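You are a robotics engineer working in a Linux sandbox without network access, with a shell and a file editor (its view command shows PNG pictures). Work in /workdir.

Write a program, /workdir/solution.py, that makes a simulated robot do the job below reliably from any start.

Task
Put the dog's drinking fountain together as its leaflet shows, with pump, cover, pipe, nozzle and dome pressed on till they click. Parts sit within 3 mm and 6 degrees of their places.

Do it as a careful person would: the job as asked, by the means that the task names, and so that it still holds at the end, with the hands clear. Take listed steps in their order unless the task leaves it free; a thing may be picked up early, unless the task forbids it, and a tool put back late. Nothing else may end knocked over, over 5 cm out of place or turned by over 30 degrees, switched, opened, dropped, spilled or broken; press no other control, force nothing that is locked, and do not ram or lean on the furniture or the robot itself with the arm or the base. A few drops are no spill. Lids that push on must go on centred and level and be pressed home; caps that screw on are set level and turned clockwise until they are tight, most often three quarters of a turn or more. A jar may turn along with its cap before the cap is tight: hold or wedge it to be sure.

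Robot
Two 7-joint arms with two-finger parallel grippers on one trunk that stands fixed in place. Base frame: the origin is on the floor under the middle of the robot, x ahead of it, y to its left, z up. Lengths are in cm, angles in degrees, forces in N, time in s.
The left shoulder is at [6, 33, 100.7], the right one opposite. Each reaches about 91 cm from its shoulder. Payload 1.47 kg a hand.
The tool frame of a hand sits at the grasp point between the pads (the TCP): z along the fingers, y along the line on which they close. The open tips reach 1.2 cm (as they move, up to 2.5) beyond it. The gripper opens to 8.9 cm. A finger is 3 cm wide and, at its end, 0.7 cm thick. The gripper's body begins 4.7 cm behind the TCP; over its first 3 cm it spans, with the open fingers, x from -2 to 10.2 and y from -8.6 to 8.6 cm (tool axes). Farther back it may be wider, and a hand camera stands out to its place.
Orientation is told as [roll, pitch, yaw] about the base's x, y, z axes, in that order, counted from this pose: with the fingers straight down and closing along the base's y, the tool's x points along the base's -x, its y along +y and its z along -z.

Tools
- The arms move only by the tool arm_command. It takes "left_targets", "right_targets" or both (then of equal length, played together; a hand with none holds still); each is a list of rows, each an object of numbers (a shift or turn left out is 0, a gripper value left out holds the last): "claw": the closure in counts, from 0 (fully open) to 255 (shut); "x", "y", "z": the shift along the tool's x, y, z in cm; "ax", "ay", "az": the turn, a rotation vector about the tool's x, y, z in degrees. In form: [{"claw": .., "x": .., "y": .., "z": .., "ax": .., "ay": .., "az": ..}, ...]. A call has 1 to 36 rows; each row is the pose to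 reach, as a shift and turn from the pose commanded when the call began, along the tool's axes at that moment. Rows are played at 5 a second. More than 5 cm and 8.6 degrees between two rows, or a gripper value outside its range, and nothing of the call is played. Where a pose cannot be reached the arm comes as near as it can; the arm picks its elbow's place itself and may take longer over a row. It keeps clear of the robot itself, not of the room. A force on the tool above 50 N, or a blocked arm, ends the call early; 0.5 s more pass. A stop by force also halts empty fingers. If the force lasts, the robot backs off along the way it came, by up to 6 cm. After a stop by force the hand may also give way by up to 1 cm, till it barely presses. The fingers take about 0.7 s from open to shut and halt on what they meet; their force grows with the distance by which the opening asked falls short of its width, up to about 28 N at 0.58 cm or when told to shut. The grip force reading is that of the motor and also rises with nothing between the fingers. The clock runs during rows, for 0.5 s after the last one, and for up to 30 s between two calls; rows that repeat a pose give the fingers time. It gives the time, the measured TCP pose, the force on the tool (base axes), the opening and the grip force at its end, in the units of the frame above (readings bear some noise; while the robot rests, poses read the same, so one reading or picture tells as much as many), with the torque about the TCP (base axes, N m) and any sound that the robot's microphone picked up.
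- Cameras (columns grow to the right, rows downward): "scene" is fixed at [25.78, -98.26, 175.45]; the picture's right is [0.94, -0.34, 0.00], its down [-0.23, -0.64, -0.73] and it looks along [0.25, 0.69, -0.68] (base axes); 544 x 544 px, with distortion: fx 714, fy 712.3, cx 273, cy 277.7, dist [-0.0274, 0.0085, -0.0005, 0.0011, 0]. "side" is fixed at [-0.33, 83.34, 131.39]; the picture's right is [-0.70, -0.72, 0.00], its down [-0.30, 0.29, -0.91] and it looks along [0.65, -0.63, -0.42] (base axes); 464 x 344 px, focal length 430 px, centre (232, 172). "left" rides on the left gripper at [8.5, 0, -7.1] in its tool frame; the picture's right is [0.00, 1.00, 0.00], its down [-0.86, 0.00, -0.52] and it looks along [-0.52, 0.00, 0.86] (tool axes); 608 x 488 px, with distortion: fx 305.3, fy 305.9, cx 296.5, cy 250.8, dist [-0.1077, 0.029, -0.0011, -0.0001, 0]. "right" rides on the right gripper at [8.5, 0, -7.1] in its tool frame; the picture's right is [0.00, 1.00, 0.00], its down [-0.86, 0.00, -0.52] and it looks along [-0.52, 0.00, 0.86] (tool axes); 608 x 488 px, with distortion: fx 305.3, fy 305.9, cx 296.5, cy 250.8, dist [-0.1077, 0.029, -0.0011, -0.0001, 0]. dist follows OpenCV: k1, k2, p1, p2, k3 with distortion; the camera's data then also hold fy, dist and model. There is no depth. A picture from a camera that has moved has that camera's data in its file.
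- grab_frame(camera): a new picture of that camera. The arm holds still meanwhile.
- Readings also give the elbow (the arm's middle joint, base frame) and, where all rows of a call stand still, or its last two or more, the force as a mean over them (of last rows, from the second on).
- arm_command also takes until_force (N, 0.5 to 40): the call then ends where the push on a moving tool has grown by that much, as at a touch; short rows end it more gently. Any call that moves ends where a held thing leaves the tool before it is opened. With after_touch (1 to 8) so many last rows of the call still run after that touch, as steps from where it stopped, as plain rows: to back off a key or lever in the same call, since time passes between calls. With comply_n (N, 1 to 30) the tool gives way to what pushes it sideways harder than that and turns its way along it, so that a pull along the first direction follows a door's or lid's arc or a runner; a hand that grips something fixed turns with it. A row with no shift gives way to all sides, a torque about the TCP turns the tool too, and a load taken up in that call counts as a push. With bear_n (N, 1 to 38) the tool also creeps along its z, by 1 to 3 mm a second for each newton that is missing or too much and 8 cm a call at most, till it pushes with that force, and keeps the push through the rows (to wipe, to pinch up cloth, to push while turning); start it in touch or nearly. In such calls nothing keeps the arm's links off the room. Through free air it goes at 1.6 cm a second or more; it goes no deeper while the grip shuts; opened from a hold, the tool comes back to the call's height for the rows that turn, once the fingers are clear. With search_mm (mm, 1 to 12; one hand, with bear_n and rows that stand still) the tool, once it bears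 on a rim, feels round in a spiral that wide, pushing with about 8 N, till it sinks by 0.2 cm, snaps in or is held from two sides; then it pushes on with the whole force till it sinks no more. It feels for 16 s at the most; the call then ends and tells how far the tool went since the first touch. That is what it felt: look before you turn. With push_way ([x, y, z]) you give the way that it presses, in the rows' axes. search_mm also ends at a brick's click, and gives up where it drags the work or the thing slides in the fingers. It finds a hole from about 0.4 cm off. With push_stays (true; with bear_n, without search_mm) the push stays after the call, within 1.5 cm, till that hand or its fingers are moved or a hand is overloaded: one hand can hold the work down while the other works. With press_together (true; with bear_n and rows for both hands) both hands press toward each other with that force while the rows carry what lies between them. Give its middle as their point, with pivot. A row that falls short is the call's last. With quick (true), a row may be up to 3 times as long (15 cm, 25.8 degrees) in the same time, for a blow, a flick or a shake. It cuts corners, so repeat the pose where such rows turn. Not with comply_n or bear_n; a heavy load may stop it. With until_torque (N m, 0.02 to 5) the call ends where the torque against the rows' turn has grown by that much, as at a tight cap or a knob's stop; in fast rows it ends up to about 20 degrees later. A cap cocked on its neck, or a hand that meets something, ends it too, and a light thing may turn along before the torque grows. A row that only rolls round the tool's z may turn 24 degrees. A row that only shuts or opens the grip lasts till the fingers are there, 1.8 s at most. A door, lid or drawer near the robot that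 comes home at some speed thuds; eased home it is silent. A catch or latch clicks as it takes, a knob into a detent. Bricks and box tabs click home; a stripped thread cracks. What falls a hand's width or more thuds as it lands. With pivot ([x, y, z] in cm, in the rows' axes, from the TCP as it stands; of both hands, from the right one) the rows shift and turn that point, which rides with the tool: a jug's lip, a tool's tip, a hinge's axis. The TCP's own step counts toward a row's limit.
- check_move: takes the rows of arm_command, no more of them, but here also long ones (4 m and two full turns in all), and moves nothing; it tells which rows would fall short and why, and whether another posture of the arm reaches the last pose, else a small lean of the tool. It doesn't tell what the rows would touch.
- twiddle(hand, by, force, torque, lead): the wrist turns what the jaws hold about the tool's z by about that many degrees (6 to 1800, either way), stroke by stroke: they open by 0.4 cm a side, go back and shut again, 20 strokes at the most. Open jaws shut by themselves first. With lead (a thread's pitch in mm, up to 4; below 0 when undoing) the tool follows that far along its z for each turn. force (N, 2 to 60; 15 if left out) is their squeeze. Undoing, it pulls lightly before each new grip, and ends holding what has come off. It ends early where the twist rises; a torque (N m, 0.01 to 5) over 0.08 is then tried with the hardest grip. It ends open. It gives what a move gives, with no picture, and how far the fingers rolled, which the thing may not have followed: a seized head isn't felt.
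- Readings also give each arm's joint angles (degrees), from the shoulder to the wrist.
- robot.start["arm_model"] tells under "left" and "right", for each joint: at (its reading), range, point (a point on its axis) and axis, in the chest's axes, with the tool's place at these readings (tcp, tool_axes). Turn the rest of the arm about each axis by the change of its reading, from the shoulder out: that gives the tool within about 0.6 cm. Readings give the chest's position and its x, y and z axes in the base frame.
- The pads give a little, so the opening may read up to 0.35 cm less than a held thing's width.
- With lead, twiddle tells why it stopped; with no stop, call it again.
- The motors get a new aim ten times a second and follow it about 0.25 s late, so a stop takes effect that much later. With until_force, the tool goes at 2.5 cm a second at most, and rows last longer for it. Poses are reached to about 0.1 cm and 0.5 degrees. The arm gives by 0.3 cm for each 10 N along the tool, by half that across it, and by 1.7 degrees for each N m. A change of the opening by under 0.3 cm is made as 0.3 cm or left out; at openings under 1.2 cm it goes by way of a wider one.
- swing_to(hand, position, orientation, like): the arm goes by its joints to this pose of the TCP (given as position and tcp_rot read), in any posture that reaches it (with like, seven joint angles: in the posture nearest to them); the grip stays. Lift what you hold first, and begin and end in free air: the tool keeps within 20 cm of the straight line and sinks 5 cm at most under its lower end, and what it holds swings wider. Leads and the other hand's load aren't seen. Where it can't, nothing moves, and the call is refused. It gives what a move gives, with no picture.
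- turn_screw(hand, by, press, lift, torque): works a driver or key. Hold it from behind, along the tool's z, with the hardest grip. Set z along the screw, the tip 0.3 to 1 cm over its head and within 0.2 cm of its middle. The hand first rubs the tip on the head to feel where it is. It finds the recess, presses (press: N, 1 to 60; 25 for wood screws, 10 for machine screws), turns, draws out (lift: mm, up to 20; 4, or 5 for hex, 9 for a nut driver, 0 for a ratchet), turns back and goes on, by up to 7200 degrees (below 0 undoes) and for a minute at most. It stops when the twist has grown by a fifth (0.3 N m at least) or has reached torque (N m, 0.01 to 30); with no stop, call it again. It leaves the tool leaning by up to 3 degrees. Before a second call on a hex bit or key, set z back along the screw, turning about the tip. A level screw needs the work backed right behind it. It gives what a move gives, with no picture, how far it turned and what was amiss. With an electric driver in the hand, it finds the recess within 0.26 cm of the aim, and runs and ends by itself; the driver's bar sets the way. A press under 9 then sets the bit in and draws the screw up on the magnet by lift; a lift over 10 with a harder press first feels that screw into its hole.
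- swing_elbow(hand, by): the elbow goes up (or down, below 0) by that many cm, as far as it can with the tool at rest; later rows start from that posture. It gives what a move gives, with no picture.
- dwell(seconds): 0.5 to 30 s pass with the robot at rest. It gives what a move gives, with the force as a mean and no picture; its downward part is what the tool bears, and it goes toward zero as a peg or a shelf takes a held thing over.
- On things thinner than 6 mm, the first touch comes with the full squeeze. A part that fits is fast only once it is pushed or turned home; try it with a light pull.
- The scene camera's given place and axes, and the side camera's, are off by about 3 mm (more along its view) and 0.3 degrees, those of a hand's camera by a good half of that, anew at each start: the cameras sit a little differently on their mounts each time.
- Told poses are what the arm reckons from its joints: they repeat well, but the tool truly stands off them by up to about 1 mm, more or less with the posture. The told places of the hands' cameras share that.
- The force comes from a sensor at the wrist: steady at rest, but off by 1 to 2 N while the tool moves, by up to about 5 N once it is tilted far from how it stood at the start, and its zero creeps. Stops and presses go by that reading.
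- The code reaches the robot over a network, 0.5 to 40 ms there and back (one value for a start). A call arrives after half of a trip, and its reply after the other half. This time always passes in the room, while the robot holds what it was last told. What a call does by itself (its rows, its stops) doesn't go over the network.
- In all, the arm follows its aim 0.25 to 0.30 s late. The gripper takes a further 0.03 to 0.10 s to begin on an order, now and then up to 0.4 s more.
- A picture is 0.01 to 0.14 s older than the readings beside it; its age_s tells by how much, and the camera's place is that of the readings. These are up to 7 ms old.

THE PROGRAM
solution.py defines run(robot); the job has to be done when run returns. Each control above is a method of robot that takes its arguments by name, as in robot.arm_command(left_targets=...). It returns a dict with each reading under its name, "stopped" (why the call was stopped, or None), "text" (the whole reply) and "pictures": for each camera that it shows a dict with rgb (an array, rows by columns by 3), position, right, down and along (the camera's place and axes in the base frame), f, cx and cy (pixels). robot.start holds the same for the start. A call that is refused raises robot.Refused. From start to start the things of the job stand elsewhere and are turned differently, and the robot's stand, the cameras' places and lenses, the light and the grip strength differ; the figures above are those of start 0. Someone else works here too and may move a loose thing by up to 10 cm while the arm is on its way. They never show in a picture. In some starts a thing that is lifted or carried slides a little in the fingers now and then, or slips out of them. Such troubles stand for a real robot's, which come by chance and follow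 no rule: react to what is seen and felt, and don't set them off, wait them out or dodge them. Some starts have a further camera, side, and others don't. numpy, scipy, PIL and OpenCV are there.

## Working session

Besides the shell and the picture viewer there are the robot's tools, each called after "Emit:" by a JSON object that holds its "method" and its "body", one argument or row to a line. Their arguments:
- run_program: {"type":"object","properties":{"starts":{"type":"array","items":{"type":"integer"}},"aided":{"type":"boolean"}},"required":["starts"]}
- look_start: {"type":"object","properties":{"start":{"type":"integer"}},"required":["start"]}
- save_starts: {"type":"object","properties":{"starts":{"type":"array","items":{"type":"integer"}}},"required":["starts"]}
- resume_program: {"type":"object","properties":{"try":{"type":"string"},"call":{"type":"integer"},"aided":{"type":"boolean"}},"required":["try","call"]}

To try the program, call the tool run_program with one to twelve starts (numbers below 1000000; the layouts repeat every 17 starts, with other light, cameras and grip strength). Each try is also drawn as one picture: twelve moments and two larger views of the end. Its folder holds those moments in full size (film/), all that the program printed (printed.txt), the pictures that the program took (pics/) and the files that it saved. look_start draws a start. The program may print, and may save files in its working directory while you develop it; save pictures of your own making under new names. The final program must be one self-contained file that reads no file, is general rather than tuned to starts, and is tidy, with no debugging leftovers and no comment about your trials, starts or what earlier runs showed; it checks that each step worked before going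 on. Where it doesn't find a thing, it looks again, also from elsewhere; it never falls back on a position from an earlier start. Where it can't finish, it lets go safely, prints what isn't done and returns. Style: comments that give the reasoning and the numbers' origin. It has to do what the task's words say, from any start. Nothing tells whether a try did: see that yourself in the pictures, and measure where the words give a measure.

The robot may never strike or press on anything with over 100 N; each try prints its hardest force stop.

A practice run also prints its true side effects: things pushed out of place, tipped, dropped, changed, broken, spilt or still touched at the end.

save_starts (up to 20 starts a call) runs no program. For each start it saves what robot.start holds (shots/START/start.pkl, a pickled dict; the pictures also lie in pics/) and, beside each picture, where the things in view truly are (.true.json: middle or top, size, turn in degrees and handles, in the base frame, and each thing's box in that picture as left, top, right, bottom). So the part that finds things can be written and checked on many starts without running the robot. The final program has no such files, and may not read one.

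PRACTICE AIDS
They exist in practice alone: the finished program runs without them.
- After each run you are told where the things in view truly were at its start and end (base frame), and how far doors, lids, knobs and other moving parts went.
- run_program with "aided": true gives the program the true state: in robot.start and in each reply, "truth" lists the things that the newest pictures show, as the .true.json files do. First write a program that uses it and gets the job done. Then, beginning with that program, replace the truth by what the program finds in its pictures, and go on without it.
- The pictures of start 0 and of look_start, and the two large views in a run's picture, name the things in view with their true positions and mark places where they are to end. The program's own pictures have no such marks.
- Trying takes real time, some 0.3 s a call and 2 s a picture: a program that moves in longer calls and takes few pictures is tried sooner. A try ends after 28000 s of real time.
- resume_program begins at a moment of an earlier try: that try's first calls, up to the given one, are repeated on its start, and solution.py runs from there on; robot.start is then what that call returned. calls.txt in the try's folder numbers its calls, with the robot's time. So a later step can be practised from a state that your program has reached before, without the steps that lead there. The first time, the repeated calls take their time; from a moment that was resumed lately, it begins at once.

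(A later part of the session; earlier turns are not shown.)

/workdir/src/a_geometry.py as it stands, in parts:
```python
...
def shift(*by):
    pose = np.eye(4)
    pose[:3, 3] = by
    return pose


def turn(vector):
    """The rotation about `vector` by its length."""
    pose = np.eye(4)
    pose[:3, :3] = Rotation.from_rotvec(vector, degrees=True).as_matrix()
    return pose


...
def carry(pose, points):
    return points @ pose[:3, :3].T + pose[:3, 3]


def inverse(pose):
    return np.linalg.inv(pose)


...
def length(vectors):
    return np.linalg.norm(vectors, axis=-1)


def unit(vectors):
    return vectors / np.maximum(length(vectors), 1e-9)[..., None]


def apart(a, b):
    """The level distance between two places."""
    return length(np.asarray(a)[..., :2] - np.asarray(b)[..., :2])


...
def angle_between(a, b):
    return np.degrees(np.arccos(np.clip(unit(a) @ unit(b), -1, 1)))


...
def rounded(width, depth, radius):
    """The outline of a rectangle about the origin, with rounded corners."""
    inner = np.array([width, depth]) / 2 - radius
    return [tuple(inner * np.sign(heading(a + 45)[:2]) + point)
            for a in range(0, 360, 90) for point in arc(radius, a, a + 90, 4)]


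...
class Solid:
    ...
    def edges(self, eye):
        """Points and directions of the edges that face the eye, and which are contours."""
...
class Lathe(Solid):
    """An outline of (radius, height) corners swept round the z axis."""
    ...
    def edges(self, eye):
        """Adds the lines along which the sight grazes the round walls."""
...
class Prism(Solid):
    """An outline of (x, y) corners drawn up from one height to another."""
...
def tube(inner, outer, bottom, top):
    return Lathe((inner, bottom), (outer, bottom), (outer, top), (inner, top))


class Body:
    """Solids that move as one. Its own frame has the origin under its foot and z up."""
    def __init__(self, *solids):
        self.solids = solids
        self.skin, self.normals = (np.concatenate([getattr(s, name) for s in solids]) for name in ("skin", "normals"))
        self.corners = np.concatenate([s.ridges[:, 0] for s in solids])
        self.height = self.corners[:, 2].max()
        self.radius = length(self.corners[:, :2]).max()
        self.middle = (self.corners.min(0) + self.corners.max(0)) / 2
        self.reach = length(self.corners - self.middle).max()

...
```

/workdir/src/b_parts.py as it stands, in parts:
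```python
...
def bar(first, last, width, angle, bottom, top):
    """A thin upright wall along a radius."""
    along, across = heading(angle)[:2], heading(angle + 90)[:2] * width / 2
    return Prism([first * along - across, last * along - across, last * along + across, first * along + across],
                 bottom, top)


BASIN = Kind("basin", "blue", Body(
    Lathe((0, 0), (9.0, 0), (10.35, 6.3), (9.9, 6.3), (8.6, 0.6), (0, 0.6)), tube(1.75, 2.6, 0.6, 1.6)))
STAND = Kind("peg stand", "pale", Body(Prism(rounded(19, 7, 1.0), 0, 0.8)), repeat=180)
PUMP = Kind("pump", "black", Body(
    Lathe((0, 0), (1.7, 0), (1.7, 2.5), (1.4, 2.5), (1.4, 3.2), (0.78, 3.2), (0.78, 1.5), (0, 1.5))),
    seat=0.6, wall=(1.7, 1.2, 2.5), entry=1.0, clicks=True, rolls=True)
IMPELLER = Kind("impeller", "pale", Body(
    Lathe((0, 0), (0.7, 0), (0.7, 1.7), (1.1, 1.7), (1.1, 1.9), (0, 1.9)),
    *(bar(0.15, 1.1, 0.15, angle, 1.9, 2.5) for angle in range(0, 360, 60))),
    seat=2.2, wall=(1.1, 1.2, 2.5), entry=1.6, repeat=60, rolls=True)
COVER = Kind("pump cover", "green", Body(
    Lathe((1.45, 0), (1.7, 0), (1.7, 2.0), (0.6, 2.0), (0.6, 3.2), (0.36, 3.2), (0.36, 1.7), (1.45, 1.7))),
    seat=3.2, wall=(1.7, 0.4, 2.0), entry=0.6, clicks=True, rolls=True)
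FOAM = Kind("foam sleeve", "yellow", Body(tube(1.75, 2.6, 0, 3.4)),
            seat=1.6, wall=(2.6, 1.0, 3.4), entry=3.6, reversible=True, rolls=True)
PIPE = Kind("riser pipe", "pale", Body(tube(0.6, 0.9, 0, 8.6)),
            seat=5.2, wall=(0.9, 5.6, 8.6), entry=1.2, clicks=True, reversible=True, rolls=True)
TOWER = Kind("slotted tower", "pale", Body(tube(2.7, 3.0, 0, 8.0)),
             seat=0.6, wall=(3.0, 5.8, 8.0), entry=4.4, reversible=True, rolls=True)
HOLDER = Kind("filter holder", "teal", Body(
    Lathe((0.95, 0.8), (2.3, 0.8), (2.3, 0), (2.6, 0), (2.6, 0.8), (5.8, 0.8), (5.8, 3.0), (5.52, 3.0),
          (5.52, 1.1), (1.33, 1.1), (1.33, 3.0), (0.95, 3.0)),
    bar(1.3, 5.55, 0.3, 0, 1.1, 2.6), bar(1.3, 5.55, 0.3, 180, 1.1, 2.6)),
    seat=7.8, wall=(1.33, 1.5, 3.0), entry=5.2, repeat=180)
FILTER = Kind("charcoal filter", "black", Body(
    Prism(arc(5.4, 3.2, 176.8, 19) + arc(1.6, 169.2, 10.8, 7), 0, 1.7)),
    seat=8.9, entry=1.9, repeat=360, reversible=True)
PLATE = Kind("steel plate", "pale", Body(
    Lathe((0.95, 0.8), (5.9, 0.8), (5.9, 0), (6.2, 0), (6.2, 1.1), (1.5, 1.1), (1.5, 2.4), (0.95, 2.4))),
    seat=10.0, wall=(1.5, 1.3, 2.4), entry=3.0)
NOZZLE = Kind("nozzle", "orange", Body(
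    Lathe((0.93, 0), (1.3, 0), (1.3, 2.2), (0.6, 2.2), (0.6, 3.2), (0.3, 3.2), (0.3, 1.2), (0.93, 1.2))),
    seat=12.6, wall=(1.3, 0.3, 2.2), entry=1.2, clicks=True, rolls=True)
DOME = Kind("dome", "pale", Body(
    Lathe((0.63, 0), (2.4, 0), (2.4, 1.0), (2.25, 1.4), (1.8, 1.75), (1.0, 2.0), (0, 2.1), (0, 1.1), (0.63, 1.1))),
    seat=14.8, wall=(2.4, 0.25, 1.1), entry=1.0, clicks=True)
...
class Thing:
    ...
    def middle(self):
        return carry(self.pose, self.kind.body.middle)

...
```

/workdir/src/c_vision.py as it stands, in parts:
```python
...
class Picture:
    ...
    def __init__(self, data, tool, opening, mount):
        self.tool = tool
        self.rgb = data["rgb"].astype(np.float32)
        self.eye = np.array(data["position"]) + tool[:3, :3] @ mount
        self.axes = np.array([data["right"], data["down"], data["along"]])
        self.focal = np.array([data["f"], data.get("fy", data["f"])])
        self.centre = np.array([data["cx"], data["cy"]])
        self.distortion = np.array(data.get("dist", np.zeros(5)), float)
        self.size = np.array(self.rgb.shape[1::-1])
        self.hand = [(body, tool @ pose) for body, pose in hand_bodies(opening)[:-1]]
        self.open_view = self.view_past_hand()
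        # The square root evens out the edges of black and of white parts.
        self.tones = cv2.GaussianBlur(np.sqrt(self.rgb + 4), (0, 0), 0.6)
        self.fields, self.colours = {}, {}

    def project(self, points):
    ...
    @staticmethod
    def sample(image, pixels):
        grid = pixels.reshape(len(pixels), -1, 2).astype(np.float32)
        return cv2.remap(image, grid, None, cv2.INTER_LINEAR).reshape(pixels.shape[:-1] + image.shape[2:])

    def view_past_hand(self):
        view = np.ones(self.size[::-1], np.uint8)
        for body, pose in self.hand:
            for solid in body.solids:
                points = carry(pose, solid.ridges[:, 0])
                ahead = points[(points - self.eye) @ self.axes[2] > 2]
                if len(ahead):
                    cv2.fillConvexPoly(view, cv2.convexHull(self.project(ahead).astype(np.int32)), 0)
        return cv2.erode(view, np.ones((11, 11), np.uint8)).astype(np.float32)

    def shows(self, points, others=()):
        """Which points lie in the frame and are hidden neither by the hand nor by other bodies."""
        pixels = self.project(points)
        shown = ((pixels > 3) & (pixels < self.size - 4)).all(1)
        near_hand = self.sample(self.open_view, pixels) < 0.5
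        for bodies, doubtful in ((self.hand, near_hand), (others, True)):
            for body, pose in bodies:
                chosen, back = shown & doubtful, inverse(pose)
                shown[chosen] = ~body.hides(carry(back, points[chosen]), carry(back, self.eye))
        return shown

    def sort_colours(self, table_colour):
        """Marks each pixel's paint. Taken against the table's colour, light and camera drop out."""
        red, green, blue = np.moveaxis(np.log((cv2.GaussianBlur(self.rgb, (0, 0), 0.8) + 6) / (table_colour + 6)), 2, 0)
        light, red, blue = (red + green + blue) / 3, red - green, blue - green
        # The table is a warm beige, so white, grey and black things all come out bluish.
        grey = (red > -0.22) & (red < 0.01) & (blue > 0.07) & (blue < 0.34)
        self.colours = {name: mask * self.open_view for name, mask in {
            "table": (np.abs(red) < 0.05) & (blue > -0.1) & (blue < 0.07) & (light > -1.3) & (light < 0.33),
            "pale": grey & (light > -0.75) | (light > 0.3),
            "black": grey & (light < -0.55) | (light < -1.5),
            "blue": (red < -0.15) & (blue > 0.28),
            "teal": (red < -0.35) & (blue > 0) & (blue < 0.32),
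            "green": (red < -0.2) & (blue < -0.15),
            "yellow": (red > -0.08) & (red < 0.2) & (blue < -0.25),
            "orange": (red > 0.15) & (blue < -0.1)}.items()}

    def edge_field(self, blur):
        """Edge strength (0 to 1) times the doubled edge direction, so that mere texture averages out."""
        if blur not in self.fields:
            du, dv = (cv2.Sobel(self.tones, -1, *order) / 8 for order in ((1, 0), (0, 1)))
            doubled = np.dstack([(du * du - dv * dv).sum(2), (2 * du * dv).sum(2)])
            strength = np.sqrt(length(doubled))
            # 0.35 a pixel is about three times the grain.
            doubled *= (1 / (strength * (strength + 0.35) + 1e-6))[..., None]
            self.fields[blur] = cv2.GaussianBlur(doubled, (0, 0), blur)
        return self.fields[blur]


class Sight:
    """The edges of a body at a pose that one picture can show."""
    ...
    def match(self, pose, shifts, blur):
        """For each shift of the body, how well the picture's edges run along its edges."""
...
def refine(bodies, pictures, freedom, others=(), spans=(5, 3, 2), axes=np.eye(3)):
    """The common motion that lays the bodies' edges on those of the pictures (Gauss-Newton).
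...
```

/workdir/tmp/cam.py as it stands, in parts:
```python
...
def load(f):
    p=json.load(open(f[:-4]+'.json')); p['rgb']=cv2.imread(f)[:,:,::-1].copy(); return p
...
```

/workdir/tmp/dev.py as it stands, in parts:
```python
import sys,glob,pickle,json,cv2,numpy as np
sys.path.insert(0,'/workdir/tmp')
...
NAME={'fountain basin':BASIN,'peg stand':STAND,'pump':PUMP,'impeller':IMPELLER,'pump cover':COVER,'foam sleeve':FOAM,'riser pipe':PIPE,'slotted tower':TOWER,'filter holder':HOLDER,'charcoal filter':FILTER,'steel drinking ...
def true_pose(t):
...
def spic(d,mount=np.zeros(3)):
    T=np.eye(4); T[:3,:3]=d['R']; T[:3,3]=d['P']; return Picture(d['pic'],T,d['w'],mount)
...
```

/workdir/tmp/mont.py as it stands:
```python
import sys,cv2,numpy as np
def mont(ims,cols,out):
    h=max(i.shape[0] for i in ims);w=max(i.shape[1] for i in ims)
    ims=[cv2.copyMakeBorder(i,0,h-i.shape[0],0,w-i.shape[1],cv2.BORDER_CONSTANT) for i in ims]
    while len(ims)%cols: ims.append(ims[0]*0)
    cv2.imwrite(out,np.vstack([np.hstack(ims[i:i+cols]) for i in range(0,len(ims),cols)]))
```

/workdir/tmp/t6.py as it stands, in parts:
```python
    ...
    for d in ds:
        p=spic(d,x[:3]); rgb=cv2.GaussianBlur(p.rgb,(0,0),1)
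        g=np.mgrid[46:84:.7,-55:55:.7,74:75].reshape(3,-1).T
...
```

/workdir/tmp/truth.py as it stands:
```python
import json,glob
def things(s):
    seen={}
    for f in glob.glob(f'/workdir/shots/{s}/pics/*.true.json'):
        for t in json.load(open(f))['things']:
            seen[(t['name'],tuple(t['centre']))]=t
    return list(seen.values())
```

View /workdir/tmp/o.png

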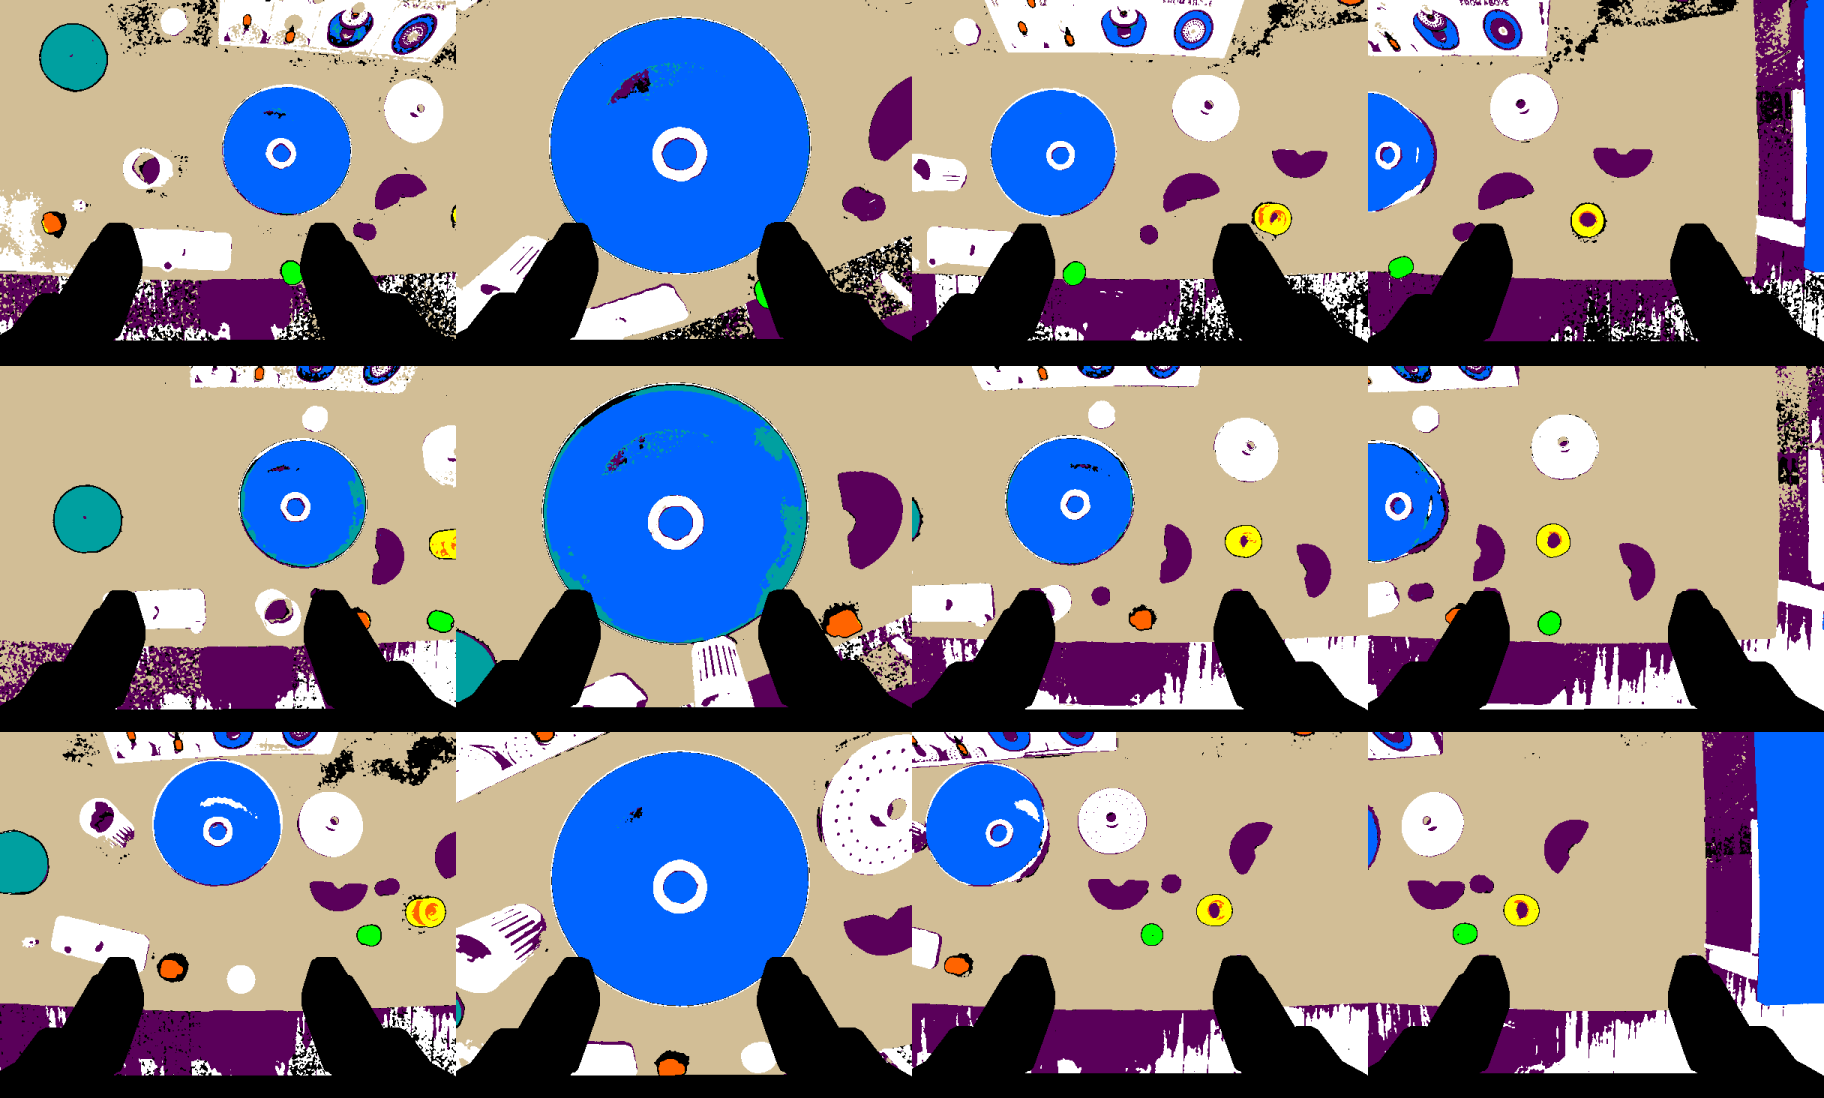

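```bash
cd /workdir; sed -e 's/rgb=cv2.GaussianBlur(p.rgb,(0,0),1)/rgb=cv2.GaussianBlur(p.rgb,(0,0),1); rgb=rgb\/(1-rgb\/400)/' -e 's/+6)/+10)/g' tmp/t6.py > tmp/t6b.py; python tmp/t6b.py | tail -33
```

```text
1 right [282. 309. 403. 350.] [0.12 0.13 0.11 0.1 ] [-0.34 -0.37 -0.34 -0.32]
2 left [321. 332. 294. 359. 302.] [0.09 0.09 0.09 0.09 0.09] [-0.32 -0.33 -0.32 -0.33 -0.32]
2 right [309. 283. 259. 262.] [0.26 0.25 0.25 0.24] [-0.4  -0.38 -0.39 -0.38]
3 left [327. 317. 472. 392. 299.] [0.26 0.24 0.25 0.23 0.25] [-0.45 -0.42 -0.41 -0.39 -0.42]
3 right [365. 280. 333. 394.] [0.24 0.22 0.2  0.21] [-0.46 -0.44 -0.42 -0.44]
4 left [241. 234. 303. 346. 377.] [-0.01 -0.   -0.01 -0.01 -0.  ] [-0.11 -0.12 -0.12 -0.12 -0.12]
4 right [419. 415. 425. 407.] [0.07 0.07 0.07 0.06] [-0.17 -0.17 -0.17 -0.15]
6 left [295. 253. 233. 346. 237.] [0.18 0.15 0.17 0.14 0.16] [-0.36 -0.33 -0.37 -0.31 -0.34]
6 right [252. 275. 279. 268.] [0.12 0.13 0.11 0.12] [-0.32 -0.33 -0.3  -0.31]
7 left [303. 261. 355. 269. 279.] [0.05 0.05 0.04 0.05 0.05] [-0.15 -0.14 -0.1  -0.14 -0.13]
7 right [363. 301. 350. 349.] [0.13 0.11 0.13 0.12] [-0.19 -0.17 -0.19 -0.18]
9 left [281. 288. 350. 357. 301.] [0.06 0.05 0.05 0.03 0.05] [-0.27 -0.27 -0.27 -0.21 -0.27]
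9 right [263. 290. 296. 306.] [0.18 0.19 0.18 0.19] [-0.29 -0.3  -0.3  -0.31]
10 left [223. 231. 360. 351. 246.] [0.17 0.18 0.17 0.16 0.18] [-0.33 -0.34 -0.32 -0.31 -0.34]
10 right [271. 249. 268. 276.] [0.15 0.15 0.15 0.15] [-0.36 -0.35 -0.36 -0.35]
11 left [242. 240. 340. 318. 248.] [0.12 0.12 0.1  0.1  0.11] [-0.41 -0.4  -0.38 -0.36 -0.36]
11 right [261. 310. 317. 361.] [0.17 0.17 0.14 0.16] [-0.38 -0.39 -0.36 -0.38]
13 left [326. 334. 291. 370. 288.] [0.04 0.04 0.05 0.04 0.04] [-0.16 -0.15 -0.17 -0.15 -0.16]
13 right [268. 245. 285. 305.] [0.03 0.03 0.03 0.02] [-0.09 -0.1  -0.07 -0.07]
table                  r/g [-0.04 -0.01 -0.    0.01  0.02] b/g [-0.02 -0.01  0.01  0.02  0.09] l [-0.71 -0.17 -0.    0.12  0.29]
fountain basin         r/g [-0.76 -0.64 -0.57 -0.47 -0.22] b/g [0.35 0.56 0.66 0.73 0.8 ] l [-1.58 -0.95 -0.64 -0.35  0.29]
impeller               r/g [-0.16 -0.13 -0.1  -0.08 -0.03] b/g [0.09 0.19 0.25 0.29 0.34] l [-1.75 -0.73 -0.21  0.15  0.53]
foam sleeve            r/g [0.04 0.08 0.11 0.14 0.19] b/g [-0.96 -0.81 -0.67 -0.45 -0.18] l [-2.3  -1.17 -0.62 -0.17  0.01]
slotted tower          r/g [-0.16 -0.13 -0.11 -0.09 -0.03] b/g [0.11 0.21 0.26 0.29 0.32] l [-1.9  -0.87 -0.14  0.36  0.7 ]
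filter holder          r/g [-1.36 -1.15 -0.99 -0.83 -0.56] b/g [0.21 0.28 0.32 0.34 0.37] l [-2.07 -1.53 -1.11 -0.76 -0.35]
charcoal filter        r/g [-0.19 -0.15 -0.13 -0.11 -0.05] b/g [0.16 0.29 0.34 0.37 0.4 ] l [-2.04 -1.5  -1.36 -1.26 -1.09]
steel drinking plate   r/g [-0.22 -0.17 -0.14 -0.12 -0.05] b/g [0.11 0.24 0.33 0.37 0.41] l [-1.19  0.19  0.54  0.71  0.88]
pump                   r/g [-0.19 -0.15 -0.12 -0.08 -0.03] b/g [0.12 0.22 0.29 0.36 0.4 ] l [-3.11 -2.2  -1.81 -1.49 -1.04]
pump cover             r/g [-1.01 -0.92 -0.82 -0.65 -0.29] b/g [-1.06 -0.92 -0.79 -0.57 -0.12] l [-1.38 -0.94 -0.66 -0.44 -0.14]
riser pipe             r/g [-0.22 -0.2  -0.18 -0.16 -0.14] b/g [0.27 0.32 0.34 0.37 0.4 ] l [-1.52 -0.72 -0.35 -0.09  0.19]
nozzle                 r/g [0.23 0.49 0.62 0.7  0.83] b/g [-1.   -0.77 -0.59 -0.38 -0.04] l [-1.58 -0.86 -0.42 -0.13  0.1 ]
splash dome            r/g [-0.16 -0.13 -0.11 -0.09 -0.06] b/g [0.13 0.22 0.28 0.31 0.36] l [-0.88  0.37  0.72  0.85  0.98]
peg stand              r/g [-0.21 -0.18 -0.17 -0.16 -0.1 ] b/g [0.2  0.27 0.29 0.31 0.34] l [-1.06 -0.31 -0.13 -0.02  0.17]
```

```bash
cd /workdir; python - <<'E'
s=open('src/c_vision.py').read()
i=s.index('    def sort_colours'); j=s.index('    def edge_field')
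s=s[:i]+'''    def sort_colours(self, table_colour):
        """Marks each pixel's paint. Taken against the table's colour, light and camera drop out."""
        red, green, blue = np.moveaxis(np.log(self.linear / table_colour), 2, 0)
        light, red, blue = (red + green + blue) / 3, red - green, blue - green
        # The table is a warm beige, so white, grey and black things all come out bluish.
        grey = (red > -0.3) & (red < 0.02) & (blue > 0.1) & (blue < 0.48)
        self.colours = {name: mask * self.open_view for name, mask in {
            "table": (red > -0.07) & (red < 0.13) & (blue > -0.22) & (blue < 0.1) & (light > -1.6),
            "pale": grey & (light > -1.0) | (self.rgb > 240).all(2),
            "black": grey & (light < -0.8) | (light < -2.0),
            "blue": (red < -0.22) & (blue > 0.4),
            "teal": (red < -0.5) & (blue > 0.05) & (blue < 0.47),
            "green": (red < -0.3) & (blue < -0.15),
            "yellow": (red > -0.1) & (red < 0.3) & (blue < -0.3),
            "orange": (red > 0.27) & (blue < -0.05)}.items()}

    def silhouette(self, body, pose):
        """The pixels that a body covers, with its hollows filled."""
        mask = np.zeros(self.size[::-1], np.uint8)
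        for solid in body.solids:
            points = carry(pose, solid.ridges[:, 0])
            ahead = points[(points - self.eye) @ self.axes[2] > 2]
            if len(ahead):
                cv2.fillConvexPoly(mask, cv2.convexHull(self.project(ahead).round().astype(np.int32)), 1)
        return mask

'''+s[j:]
i=s.index('    def view_past_hand'); j=s.index('    def shows')
s=s[:i]+s[j:]
s=s.replace('''        self.open_view = self.view_past_hand()
''','''        covered = np.max([self.silhouette(body, pose) for body, pose in self.hand], 0)
        self.open_view = 1 - cv2.dilate(covered, np.ones((11, 11), np.uint8)).astype(np.float32)
        # The camera squeezes bright tones; undone, a paint keeps its colour in light and in shade.
        smooth = cv2.GaussianBlur(self.rgb, (0, 0), 0.8)
        self.linear = smooth / (1 - smooth / 400) + 10
''')
s=s.replace('''    def sample(image, pixels):
        grid = pixels.reshape(len(pixels), -1, 2).astype(np.float32)
        return cv2.remap(image, grid, None, cv2.INTER_LINEAR).reshape(pixels.shape[:-1] + image.shape[2:])
''','''    def sample(image, pixels):
        """The image between its pixels, and 0 outside it. OpenCV wants the places as a picture too."""
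        count = pixels.size // 2
        grid = np.zeros((count // 256 + 1, 256, 2), np.float32)
        grid.reshape(-1, 2)[:count] = pixels.reshape(-1, 2)
        values = cv2.remap(image, grid, None, cv2.INTER_LINEAR).reshape((-1,) + image.shape[2:])
        return values[:count].reshape(pixels.shape[:-1] + image.shape[2:])
''')
open('src/c_vision.py','w').write(s)
s=open('src/b_parts.py').read()
s=s.replace("tube(1.75, 2.6, 0.6, 1.6)","tube(1.75, 2.6, 0.3, 1.6)").replace("bar(0.15, 1.1, 0.15, angle, 1.9, 2.5) for angle in range(0, 360, 60)","bar(-1.1, 1.1, 0.15, angle, 1.8, 2.5) for angle in (0, 60, 120)")
s=s.replace("bar(1.3, 5.55, 0.3, 0, 1.1, 2.6), bar(1.3, 5.55, 0.3, 180, 1.1, 2.6)","bar(1.15, 5.65, 0.3, 0, 0.95, 2.8), bar(1.15, 5.65, 0.3, 180, 0.95, 2.8)")
s=s.replace("Body(Prism(rounded(19, 7, 1.0), 0, 0.8))","Body(\n    Prism(rounded(19, 7, 1.0), 0, 0.8), Lathe((0, 0.4), (0.5, 0.4), (0.5, 3.8), (0, 3.8)))")
open('src/b_parts.py','w').write(s)
E
cat > src/d_scene.py <<'E'


# ---------------------------------------------------------------------------------------------
# What is known of the table and the things on it.
# ---------------------------------------------------------------------------------------------

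def disc(radius):
    size = 2 * int(round(radius / Scene.CELL)) + 1
    return cv2.getStructuringElement(cv2.MORPH_ELLIPSE, (size, size))


def resting_poses(kind, posture):
    """The poses of a kind on a level top at height 0, with its middle over the origin.

    The turns are so close that no point of it is more than 0.35 cm from where it is in one of them.
    """
    body = kind.body
    if posture == "lying":
        # It lies on its widest rim and on whatever rim touches next.
        lowest = [carry(turn(Y * a) @ shift(*-body.middle), body.corners)[:, 2].min() for a in range(70, 111)]
        tipped, period = turn(Y * (70 + int(np.argmax(lowest)))), 180 if kind.reversible else 360
    else:
        tipped, period = turn(Y * (180 if posture == "inverted" else 0)), kind.repeat
    pose = tipped @ shift(*-body.middle)
    pose = shift(0, 0, -carry(pose, body.corners)[:, 2].min()) @ pose
    count = max(1, int(np.ceil(np.radians(period) * body.reach / 0.7)))
    return [turn(Z * period * k / count) @ pose for k in range(count)]


def posture_of(thing):
    lean = angle_between(thing.axis, Z)
    return "upright" if lean < 25 else "inverted" if lean > 155 else "lying"


def facing_skin(picture, body, pose, count=60):
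    """Some points on the side of a body that is turned to the camera."""
    eye = carry(inverse(pose), picture.eye)
    points = body.skin[(unit(eye - body.skin) * body.normals).sum(1) > 0.35]
    return carry(pose, points[np.random.default_rng(0).permutation(len(points))[:count]])


def rate(thing, picture, others=()):
    """How well a picture bears a thing out (0 to about 0.8), and what share of it the picture could show."""
    sight = Sight(picture, thing.kind.body, thing.pose, others)
    skin = facing_skin(picture, thing.kind.body, thing.pose)
    pixels = picture.project(skin[picture.shows(skin, others)])
    seen = picture.sample(picture.open_view, pixels).sum()
    painted = picture.sample(picture.colours[thing.kind.colour], pixels).sum() / seen if seen > 3 else 1.0
    # Bores and shade hide up to 40 % of a part's paint.
    return float(sight.match(thing.pose, np.zeros((1, 3)), 1.0)[0] * min(1, painted / 0.6)), sight.share


class Scene:
    CELL = 0.25
    GRID = np.moveaxis(np.mgrid[25:120:CELL, -90:90:CELL], 0, -1)   # all that the arms reach
    FOUND = 0.3     # a true match scores about twice this, a chance match about half

    def __init__(self, level):
        self.level = level                                  # the table's height
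        self.things = []
        self.bare = np.zeros(self.GRID.shape[:2], np.uint8)  # where the table's top has been seen
        self.top = self.bare.copy()                         # its extent
        self.foreign = self.bare.copy()                     # where something unknown stands

    def cells(self, points):
        index = np.round((points[..., :2] - self.GRID[0, 0]) / self.CELL).astype(int)
        return tuple(np.moveaxis(np.clip(index, 0, np.array(self.bare.shape) - 1), -1, 0))

    def of_kind(self, kind):
        return [thing for thing in self.things if thing.kind is kind]

    def bodies(self, without=()):
        return [(thing.kind.body, thing.pose) for thing in self.things if thing not in without]

    def map_table(self, pictures):
        points = np.dstack([self.GRID, np.full(self.bare.shape, self.level)])
        for picture in pictures:
            seen = picture.sample(picture.colours["table"], picture.project(points)) > 0.5
            self.bare |= cv2.morphologyEx(seen.astype(np.uint8), cv2.MORPH_OPEN, disc(1.5))
        pieces, _ = ndimage.label(self.bare)
        self.bare &= pieces == 1 + np.argmax(np.bincount(pieces.ravel())[1:])
        self.top = cv2.fillConvexPoly(np.zeros_like(self.bare), cv2.convexHull(cv2.findNonZero(self.bare)), 1)

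    def map_foreign(self):
        """Whatever covers the table and is no part (the leaflet, a plant), and all behind the table."""
        for thing in self.things:
            cv2.fillConvexPoly(self.bare, self.footprint(thing.kind.body.corners, thing.pose), 1)
        beyond_front = np.maximum.accumulate(self.top, 0)
        self.foreign = cv2.morphologyEx(beyond_front & (1 - self.bare), cv2.MORPH_OPEN, disc(2.5))

    def footprint(self, points, pose):
        return cv2.convexHull(np.stack(self.cells(carry(pose, points))[::-1], 1).astype(np.int32))

    def search_area(self, kind):
        """A part lies on the table, no farther from its bare top than the part or the basin is wide."""
        near_bare = ndimage.distance_transform_edt(1 - self.bare) * self.CELL < max(kind.body.radius + 1, 4.5)
        return near_bare & (self.top > 0) & (self.foreign == 0)

    def unexplained(self, picture, colour):
        """The pixels of a colour that belong to no known thing."""
        mask = picture.colours[colour].copy()
        for thing in self.things:
            if thing.kind not in (BASIN, STAND) and colour in (thing.kind.colour, "black"):
                mask[cv2.dilate(picture.silhouette(thing.kind.body, thing.pose), np.ones((3, 3))) > 0] = 0
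        return mask

    def guesses(self, kind, posture, picture, area):
        """Tries the kind in every turn at every place where the picture shows its colour."""
        body, mask = kind.body, self.unexplained(picture, kind.colour)
        poses = resting_poses(kind, posture)
        pixel = (picture.eye[2] - self.level) / picture.focal[0]
        # The pipe waits on the stand's peg.
        floor = self.level + (STAND_TOP if kind is PIPE and posture == "upright" else 0)
        places = np.c_[self.GRID[area], np.full(area.sum(), floor)]
        nearby = cv2.blur(mask, (int(1.4 * body.radius / pixel) + 1,) * 2)
        places = places[picture.sample(nearby, picture.project(places + carry(poses[0], body.middle))) > 0.25]
        # Within a tile of 6 cm a thing shows the same edges.
        tiles = np.unique(np.floor(places[:, :2] / 6), axis=0, return_inverse=True)[1].ravel()
        for tile, pose in itertools.product(np.unique(tiles), poses):
            centre = places[tiles == tile].mean(0)
            pose, shifts = shift(*centre) @ pose, places[tiles == tile] - centre
            skin = facing_skin(picture, body, pose, 30)
            painted = picture.sample(mask, picture.project(skin + shifts[:, None])).mean(1)
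            likely = painted > max(0.35, 0.8 * painted.max())
            if likely.any():
                sight = Sight(picture, body, pose)
                scores = sight.match(pose, shifts[likely], max(1.0, round(0.4 / pixel) / 2)) * min(1, 1.5 * sight.share)
                yield Thing(kind, shift(*shifts[likely][scores.argmax()]) @ pose, scores.max())

    def settle(self, thing, pictures, spans=(4, 2.5, 2)):
        """Fits a roughly placed thing to the pictures and gives its score; None if they can't show it."""
        others = self.bodies(without=[thing])
        lying = posture_of(thing) == "lying"
        lean = 8 if lying else 0
        freedom = np.array([1, 1, 0.4, lean, lean, 20 if lying or thing.kind.repeat else 0])
        thing.pose = refine([(thing.kind.body, thing.pose)], pictures, freedom, others, spans) @ thing.pose
        scores, shares = np.transpose([rate(thing, picture, others) for picture in pictures])
        if shares.max() < 0.5:
            return None
        thing.score = np.average(scores, weights=shares ** 2)
        return thing.score

    def clashes(self, thing):
        """Whether a thing would take up the room of a known one."""
        for other in self.things:
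            if other.kind is BASIN and thing.kind is not BASIN:
                if apart(thing.middle, other.middle) < 2 and thing.middle[2] < self.level + 3:
                    return True
            elif STAND not in (thing.kind, other.kind) and length(thing.middle - other.middle) < 2:
                return True
        return False

    def search(self, kind, pictures):
        """Looks for one more thing of a kind, first in the posture in which it usually rests."""
        postures = ["lying", "upright"] if kind is NOZZLE else ["upright"] + ["lying"] * kind.rolls
        postures += ["inverted"] * (not kind.reversible and kind not in (BASIN, STAND))
        area, best = self.search_area(kind), None
        for posture in postures:
            guesses = [(guess, picture) for picture in pictures for guess in self.guesses(kind, posture, picture, area)]
            guesses.sort(key=lambda pair: -pair[0].score)
            for guess, picture in [pair for pair in guesses if not self.clashes(pair[0])][:6]:
                alone = self.settle(guess, [picture]) or 0
                joint = Thing(kind, guess.pose)
                # It may have been moved between two pictures, so one picture alone counts too, but less.
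                joint.score, guess.score = self.settle(joint, pictures) or 0, 0.7 * alone
                best = max(filter(None, (best, joint, guess)), key=lambda thing: thing.score)
            if best and best.score > 1.5 * self.FOUND:
                break
        if best and best.score > self.FOUND:
            self.things.append(best)
            return best
        return None
E
sed -i 's/^STAND = Kind/STAND_TOP = 0.8\nSTAND = Kind/; s/Prism(rounded(19, 7, 1.0), 0, 0.8)/Prism(rounded(19, 7, 1.0), 0, STAND_TOP)/' src/b_parts.py
cat > tmp/t8.py <<'E'
from dev import *
import time
MM=pickle.load(open('tmp/mounts.pkl','rb'))
ims=[]
for s in map(int,sys.argv[1:]):
    D=pickle.load(open(f'runs/010_start{s}/shots.pkl','rb')); P=[]; t0=time.time()
    for h in ('left','right'):
        ps=[spic(d,MM[s,h][:3]) for d in D if d['hand']==h and d['tag']=='survey']
        g=np.mgrid[46:84:.7,-55:55:.7,74:75].reshape(3,-1).T
        tab=np.median(np.concatenate([p.sample(p.linear,p.project(g[p.shows(g)])) for p in ps[:2]]),0)
        for p in ps: p.sort_colours(tab)
        P+=ps
    sc=Scene(74.); sc.map_table(P); T=[t for d in D if d['tag']=='survey' for t in d['truth']]; o=''
    for k in (BASIN,STAND,PLATE,HOLDER,TOWER,FOAM,FILTER,FILTER,DOME,PIPE,PUMP,COVER,NOZZLE,IMPELLER):
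        t1=time.time()
        if k is BASIN: sc.search_area0=sc.search_area
        th=sc.search(k,P)
        if k is STAND: sc.map_foreign() if 0 else None
        if th is None: o+=f' {k.name[:6]} NONE;'; continue
        e=min((length(carry(true_pose(t),k.body.middle)-th.middle),angle_between(true_pose(t)[:3,2],th.axis)) for t in T if NAME.get(t['name']) is k)
        o+=f' {k.name.split()[-1][:5]} {th.score:.2f} e{e[0]:.1f}'+(f' a{e[1]:.0f}' if e[1]>5 else '')+(f' t{time.time()-t1:.0f}' if time.time()-t1>2 else '')+';'
    sc.map_foreign(); print(s,round(time.time()-t0),o)
    im=np.dstack([sc.bare*120,sc.top*80,sc.foreign*255])[::-1,::-1]; ims.append(np.ascontiguousarray(im[::2,::2]))
mont(ims,5,'tmp/o.png')
E
python tmp/t8.py 1 2 3 4 6 7 9 10 11 13
```

```text
Still running in the background as job /tmp/bash_jobs.1000/a306ffc0ee64 (pid 2705).
```

View /workdir/tmp/o.png

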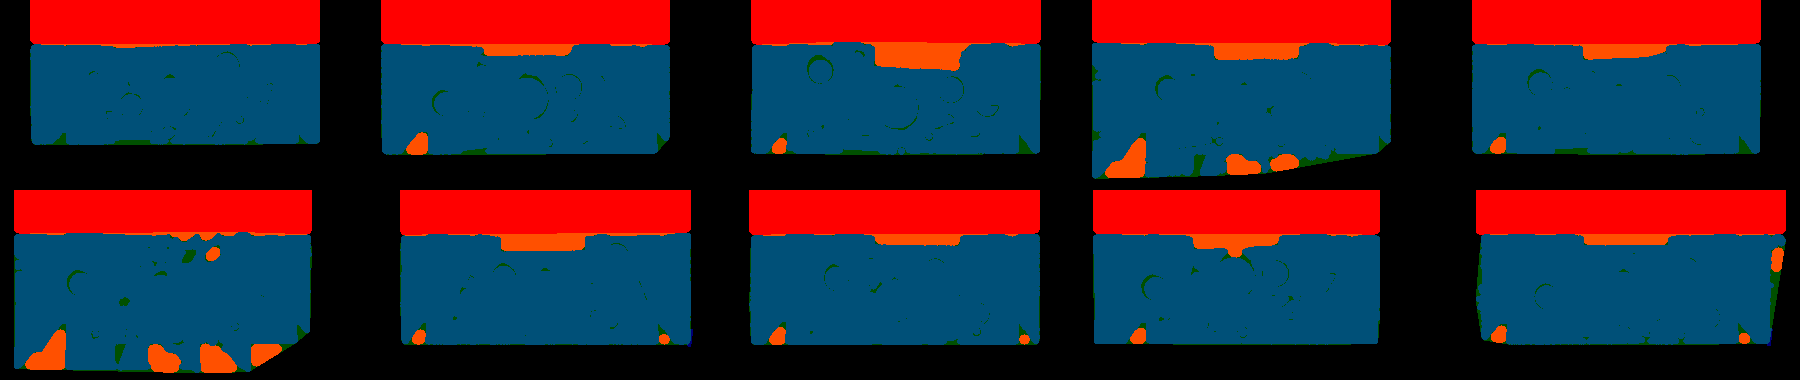

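```bash
cd /workdir; cat /tmp/bash_jobs.1000/a306ffc0ee64/stdout /tmp/bash_jobs.1000/a306ffc0ee64/stderr; cat /tmp/bash_jobs.1000/a306ffc0ee64/rc; ps aux | grep t8 | head -3
```

```text
1 84  basin 0.68 e0.2; stand 0.52 e0.4 t30; plate 0.64 e0.2; holde 0.62 e0.2 t6; tower 0.68 e0.1; sleev 0.63 e0.1; filte 0.61 e0.2 t15; filte 0.58 e0.2 t13; dome 0.69 e0.3; pipe 0.43 e0.1 t6; pump 0.63 e0.2; cover 0.49 e0.2; nozzl 0.41 e0.1; impel 0.36 e27.1 a78 t8;
2 79  basin 0.69 e0.1; stand 0.53 e0.8 t30; plate 0.64 e0.2; holde 0.66 e0.2 t5; tower 0.65 e0.2; sleev 0.61 e0.2; filte 0.55 e0.1 t14; filte 0.51 e0.2 t12; dome 0.78 e0.2; pipe 0.56 e0.4; pump 0.61 e0.1; cover 0.45 e0.3; nozzl 0.43 e0.3; impell NONE;
3 105  basin 0.65 e0.2 t2; stand 0.48 e0.7 t46; plate 0.63 e0.2; holde 0.63 e0.2 t4; tower 0.63 e0.2; sleev 0.67 e0.3; filte 0.59 e0.3 t15; filte 0.54 e0.1 t13; dome 0.63 e0.1; pipe 0.44 e0.3 t7; pump 0.66 e0.1; cover 0.45 e0.2; nozzl 0.35 e0.2; impel 0.37 e45.9 a76 t10;
4 106  basin 0.66 e0.3; stand 0.49 e0.6 t26; plate 0.61 e0.2; holde 0.65 e0.4 t4; tower 0.37 e0.3 t9; sleev 0.66 e0.3; filte 0.60 e0.4 t22; filte 0.51 e0.4 t20; dome 0.68 e0.3; pipe 0.44 e0.4 t8; pump 0.67 e0.5; cover 0.44 e0.8; nozzl 0.39 e0.4 a7; impell NONE;
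6 88  basin 0.64 e0.4 t2; stand 0.52 e0.4 t35; plate 0.57 e0.4; holde 0.64 e0.5 t4; tower 0.62 e0.4; sleev 0.59 e0.3; filte 0.64 e0.3 t12; filte 0.45 e0.2 t11; dome 0.67 e0.6; pipe 0.31 e60.9 a84 t7; pump 0.58 e0.2; cover 0.53 e0.4; nozzl 0.43 e0.6; impell NONE;
7 152  basin 0.68 e0.1 t2; stand 0.51 e0.1 t53; plate 0.66 e0.2; holde 0.66 e0.2 t4; tower 0.36 e36.0 a88 t15; sleev 0.63 e0.1; filte 0.58 e0.2 t27; filte 0.51 e0.1 t27; dome 0.62 e0.1; pipe 0.45 e0.1; pump 0.62 e0.1; cover 0.48 e0.2; nozzl 0.38 e0.1 a136; impell NONE;
9 96  basin 0.69 e0.2 t3; stand 0.53 e0.2 t43; plate 0.65 e0.3; holde 0.62 e0.2 t7; tower 0.64 e0.1; sleev 0.64 e0.1; filte 0.66 e0.2 t11; filte 0.60 e0.1 t10; dome 0.75 e0.1; pipe 0.45 e100.4 a97 t7; pump 0.67 e0.2; cover 0.48 e0.1; nozzl 0.37 e0.2; impel 0.31 e22.4 a78 t10;
10 80  basin 0.65 e0.3 t3; stand 0.49 e0.4 t36; plate 0.65 e0.4; holde 0.61 e0.3 t5; tower 0.62 e0.3; sleev 0.64 e0.4; filte 0.57 e0.5 t10; filte 0.50 e0.5 t12; dome 0.72 e0.4; pipe 0.48 e0.2; pump 0.64 e0.5; cover 0.48 e0.5; nozzl 0.49 e0.2; impell NONE;
11 94  basin 0.66 e0.2 t2; stand 0.51 e0.2 t39; plate 0.58 e0.4; holde 0.63 e0.3 t4; tower 0.54 e0.2; sleev 0.60 e0.1; filte 0.58 e0.1 t16; filte 0.53 e0.4 t13; dome 0.78 e0.2; pipe 0.47 e0.2; pump 0.62 e0.3; cover 0.51 e0.3; nozzl 0.35 e0.2; impell NONE;
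13 91  basin 0.64 e0.2 t2; stand 0.46 e0.2 t38; plate 0.67 e0.5; holde 0.69 e0.1 t5; tower 0.64 e0.2; sleev 0.65 e0.4; filte 0.59 e0.4 t12; filte 0.55 e0.2 t9; dome 0.63 e0.4; pipe 0.44 e99.6 a97 t8; pump 0.47 e0.3; cover 0.40 e0.3; nozzl 0.40 e0.3; impell NONE;
0
agent     2842  0.0  0.0   4320  2664 ?        S    00:46   0:00 grep t8
```

```bash
cd /workdir
python - <<'E'
s=open('src/d_scene.py').read()
i=s.index('def disc('); j=s.index('def resting_poses')
s=s[:i]+'''def room_in(mask):
    """For each map cell of a mask, the distance to the mask's border."""
    return cv2.distanceTransform(mask.astype(np.uint8), cv2.DIST_L2, cv2.DIST_MASK_PRECISE) * Scene.CELL


def wide_part(mask, radius):
    """What a disc of that radius can sweep within a mask."""
    return room_in(room_in(mask) < radius) < radius


'''+s[j:]
i=s.index('    def __init__(self, level):'); j=s.index('    def cells(')
s=s[:i]+'''    def __init__(self, level):
        self.level = level                               # the table's height
        self.things = []
        self.bare = np.zeros(self.GRID.shape[:2], bool)  # where its top has been seen, or a part on it
        self.top = self.bare.copy()                      # its extent

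'''+s[j:]
i=s.index('    def map_table('); j=s.index('    def settle(')
s=s[:i]+'''    def cover(self, points):
        """The map cells within the outline of some points."""
        corners = cv2.convexHull(np.stack(self.cells(points)[::-1], 1).astype(np.int32))
        return cv2.fillConvexPoly(np.zeros(self.bare.shape, np.uint8), corners, 1) > 0

    def add(self, thing):
        self.things.append(thing)
        self.bare |= self.cover(carry(thing.pose, thing.kind.body.corners))

    def map_table(self, pictures):
        points = np.dstack([self.GRID, np.full(self.bare.shape, self.level)])
        for picture in pictures:
            self.bare |= wide_part(picture.sample(picture.colours["table"], picture.project(points)) > 0.5, 1.5)
        pieces, _ = ndimage.label(self.bare)
        self.top = self.cover(self.GRID[pieces == 1 + np.argmax(np.bincount(pieces.ravel())[1:])])

    def foreign(self, radius=2.0):
        """Where something wide stands that is no known part (the leaflet, a plant), or nothing was seen."""
        past_front_edge = np.maximum.accumulate(self.top, 0)
        return wide_part(past_front_edge & ~self.bare, radius)

    def guesses(self, kind, posture, picture, area):
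        """Tries the kind in every turn at every place where the picture shows its colour."""
        body, poses = kind.body, resting_poses(kind, posture)
        pixel = (picture.eye[2] - self.level) / picture.focal[0]
        unexplained = picture.open_view.copy()
        for thing in self.things:
            if thing.kind not in (BASIN, STAND) and kind.colour in (thing.kind.colour, "black"):
                unexplained[picture.silhouette(thing.kind.body, thing.pose) > 0] = 0
        painted = picture.colours[kind.colour] * unexplained
        solid = np.maximum(painted, 0.8 * (1 - picture.colours["table"]) * unexplained)

        # The pipe waits on the stand's peg.
        floor = self.level + (STAND_TOP if kind is PIPE and posture == "upright" else 0)
        stride = 2 if body.radius > 5 else 1
        places = self.GRID[::stride, ::stride][area[::stride, ::stride]]
        places = np.c_[places, np.full(len(places), floor)]
        nearby = cv2.blur(painted, (int(2 * body.radius / pixel) + 1,) * 2)
        places = places[picture.sample(nearby, picture.project(places + carry(poses[0], body.middle))) > 0.15]

        # First by outline, which is cheap: filled inside and clear around. Within a tile a thing looks the same.
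        tiles = np.unique(np.floor(places[:, :2] / (6 * stride)), axis=0, return_inverse=True)[1].ravel()
        trials = []
        for tile in np.unique(tiles):
            centre = places[tiles == tile].mean(0)
            shifts = places[tiles == tile] - centre
            moves = picture.project(centre + carry(poses[0], body.middle) + shifts)
            moves = (moves - moves.mean(0))[:, None]
            for pose in poses:
                pose = shift(*centre) @ pose
                inside = picture.project(facing_skin(picture, body, pose))
                rim = cv2.convexHull(picture.project(carry(pose, body.corners[::3])).astype(np.float32))[:, 0]
                rim = rim + unit(rim - rim.mean(0)) * 0.7 / pixel
                filled = picture.sample(solid, inside[:30] + moves).mean(1)
                fit = np.where(filled > 0.65, filled - 0.3 * picture.sample(solid, rim[::2] + moves).mean(1), 0)
                if fit.max() > 0:
                    trials.append((fit.max(), pose, shifts[fit > fit.max() - 0.15]))

        # Then by edges. An outline says less of a small thing, so more of its trials go on.
        for _, pose, shifts in sorted(trials, key=lambda trial: -trial[0])[:int(4 + 500 / body.reach ** 2)]:
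            sight = Sight(picture, body, pose)
            scores = sight.match(pose, shifts, max(1.0, round(0.4 * stride / pixel) / 2)) * min(1, 1.5 * sight.share)
            yield Thing(kind, shift(*shifts[scores.argmax()]) @ pose, scores.max())

'''+s[j:]
s=s.replace("        area, best = self.search_area(kind), None\n","        area, best = (room_in(self.top) > 0.7) & (room_in(~self.foreign(kind.body.radius + 2)) > 1), None\n")
s=s.replace("            self.things.append(best)\n","            self.add(best)\n")
i=s.index('def facing_skin'); j=s.index('def rate(')
s=s[:i]+'''def facing_skin(picture, body, pose):
    """Some points on the side of a body that is turned to the camera."""
    eye, skin, normals = carry(inverse(pose), picture.eye), body.skin[:300], body.normals[:300]
    return carry(pose, skin[(unit(eye - skin) * normals).sum(1) > 0.35])


'''+s[j:]
open('src/d_scene.py','w').write(s)
s=open('src/a_geometry.py').read()
s=s.replace('''        self.skin, self.normals = (np.concatenate([getattr(s, name) for s in solids]) for name in ("skin", "normals"))
''','''        # Shuffled, so that the first few points stand for all.
        skin = np.concatenate([np.c_[solid.skin, solid.normals] for solid in solids])
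        self.skin, self.normals = np.hsplit(np.random.default_rng(0).permutation(skin), 2)
''')
open('src/a_geometry.py','w').write(s)
E
sed -i 's/sc.map_foreign(); print/print/; /map_foreign/d; /search_area0/d; s/np.dstack(\[sc.bare\*120,sc.top\*80,sc.foreign\*255\])/np.dstack([sc.bare*120,sc.top*80,sc.foreign()*255]).astype(np.uint8)/' tmp/t8.py
sed -i 's/^import sys,glob/import os; os.environ["OPENBLAS_NUM_THREADS"]="1"\nimport sys,glob/' tmp/dev.py
timeout 500 python tmp/t8.py 1 2 3 7 13 6
```

```text
1 28  basin 0.68 e0.2; stand 0.51 e0.2 t2; plate 0.64 e0.2; holde 0.62 e0.2; tower 0.68 e0.1; sleev 0.63 e0.2; filte 0.61 e0.2; filte 0.58 e0.2 t2; dome 0.69 e0.3; pipe 0.39 e0.1 t4; pump 0.63 e0.2; cover 0.49 e0.2; nozzl 0.41 e0.1; impel 0.37 e27.1 a75 t7;
2 29  basin 0.69 e0.1; stand 0.53 e0.8 t3; plate 0.64 e0.2; holde 0.66 e0.1; tower 0.65 e0.2; sleev 0.61 e0.2; filte 0.55 e0.1 t2; filte 0.36 e0.6 t2; dome 0.78 e0.2; pipe 0.56 e0.4; pump 0.61 e0.1; cover 0.45 e0.3 t2; nozzl 0.43 e0.3; impell NONE;
3 34  basin 0.65 e0.2 t2; stand 0.48 e0.4 t4; plate 0.63 e0.2; holde 0.63 e0.4; tower 0.62 e0.2; sleev 0.67 e0.3; filte 0.59 e0.3 t3; filte 0.55 e0.1 t3; dome 0.63 e0.1; pipe 0.42 e0.3 t4; pump 0.66 e0.1; cover 0.45 e0.2 t3; nozzl 0.35 e0.2; impell NONE;
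7 33  basin 0.68 e0.1; stand 0.51 e0.1 t3; plate 0.66 e0.2; holde 0.66 e0.2; tower 0.62 e0.1; sleev 0.44 e0.8; filte 0.58 e0.3 t4; filte 0.51 e0.1 t4; dome 0.62 e0.1; pipe 0.45 e0.1; pump 0.62 e0.1; cover 0.48 e0.2; nozzl 0.38 e0.1 a136 t3; impell NONE;
13 33  basin 0.64 e0.2 t2; stand 0.46 e0.1 t4; plate 0.67 e0.5; holde 0.69 e0.1; tower 0.64 e0.2; sleev 0.65 e0.4; filte 0.59 e0.4; filte 0.55 e0.2 t2; dome 0.63 e0.4; pipe 0.46 e100.0 a87 t3; pump 0.46 e0.4; cover 0.40 e0.3 t2; nozzl 0.38 e0.3 t2; impell NONE;
6 31  basin 0.63 e0.4; stand 0.52 e0.4 t4; plate 0.58 e0.5; holde 0.64 e0.5; tower 0.61 e0.4; sleev 0.59 e0.3; filte 0.64 e0.3 t2; filte 0.45 e0.2 t2; dome 0.67 e0.6; riser  NONE; pump 0.58 e0.2; cover 0.53 e0.4; nozzl 0.43 e0.6 t2; impel 0.33 e23.0 a70 t8;
```

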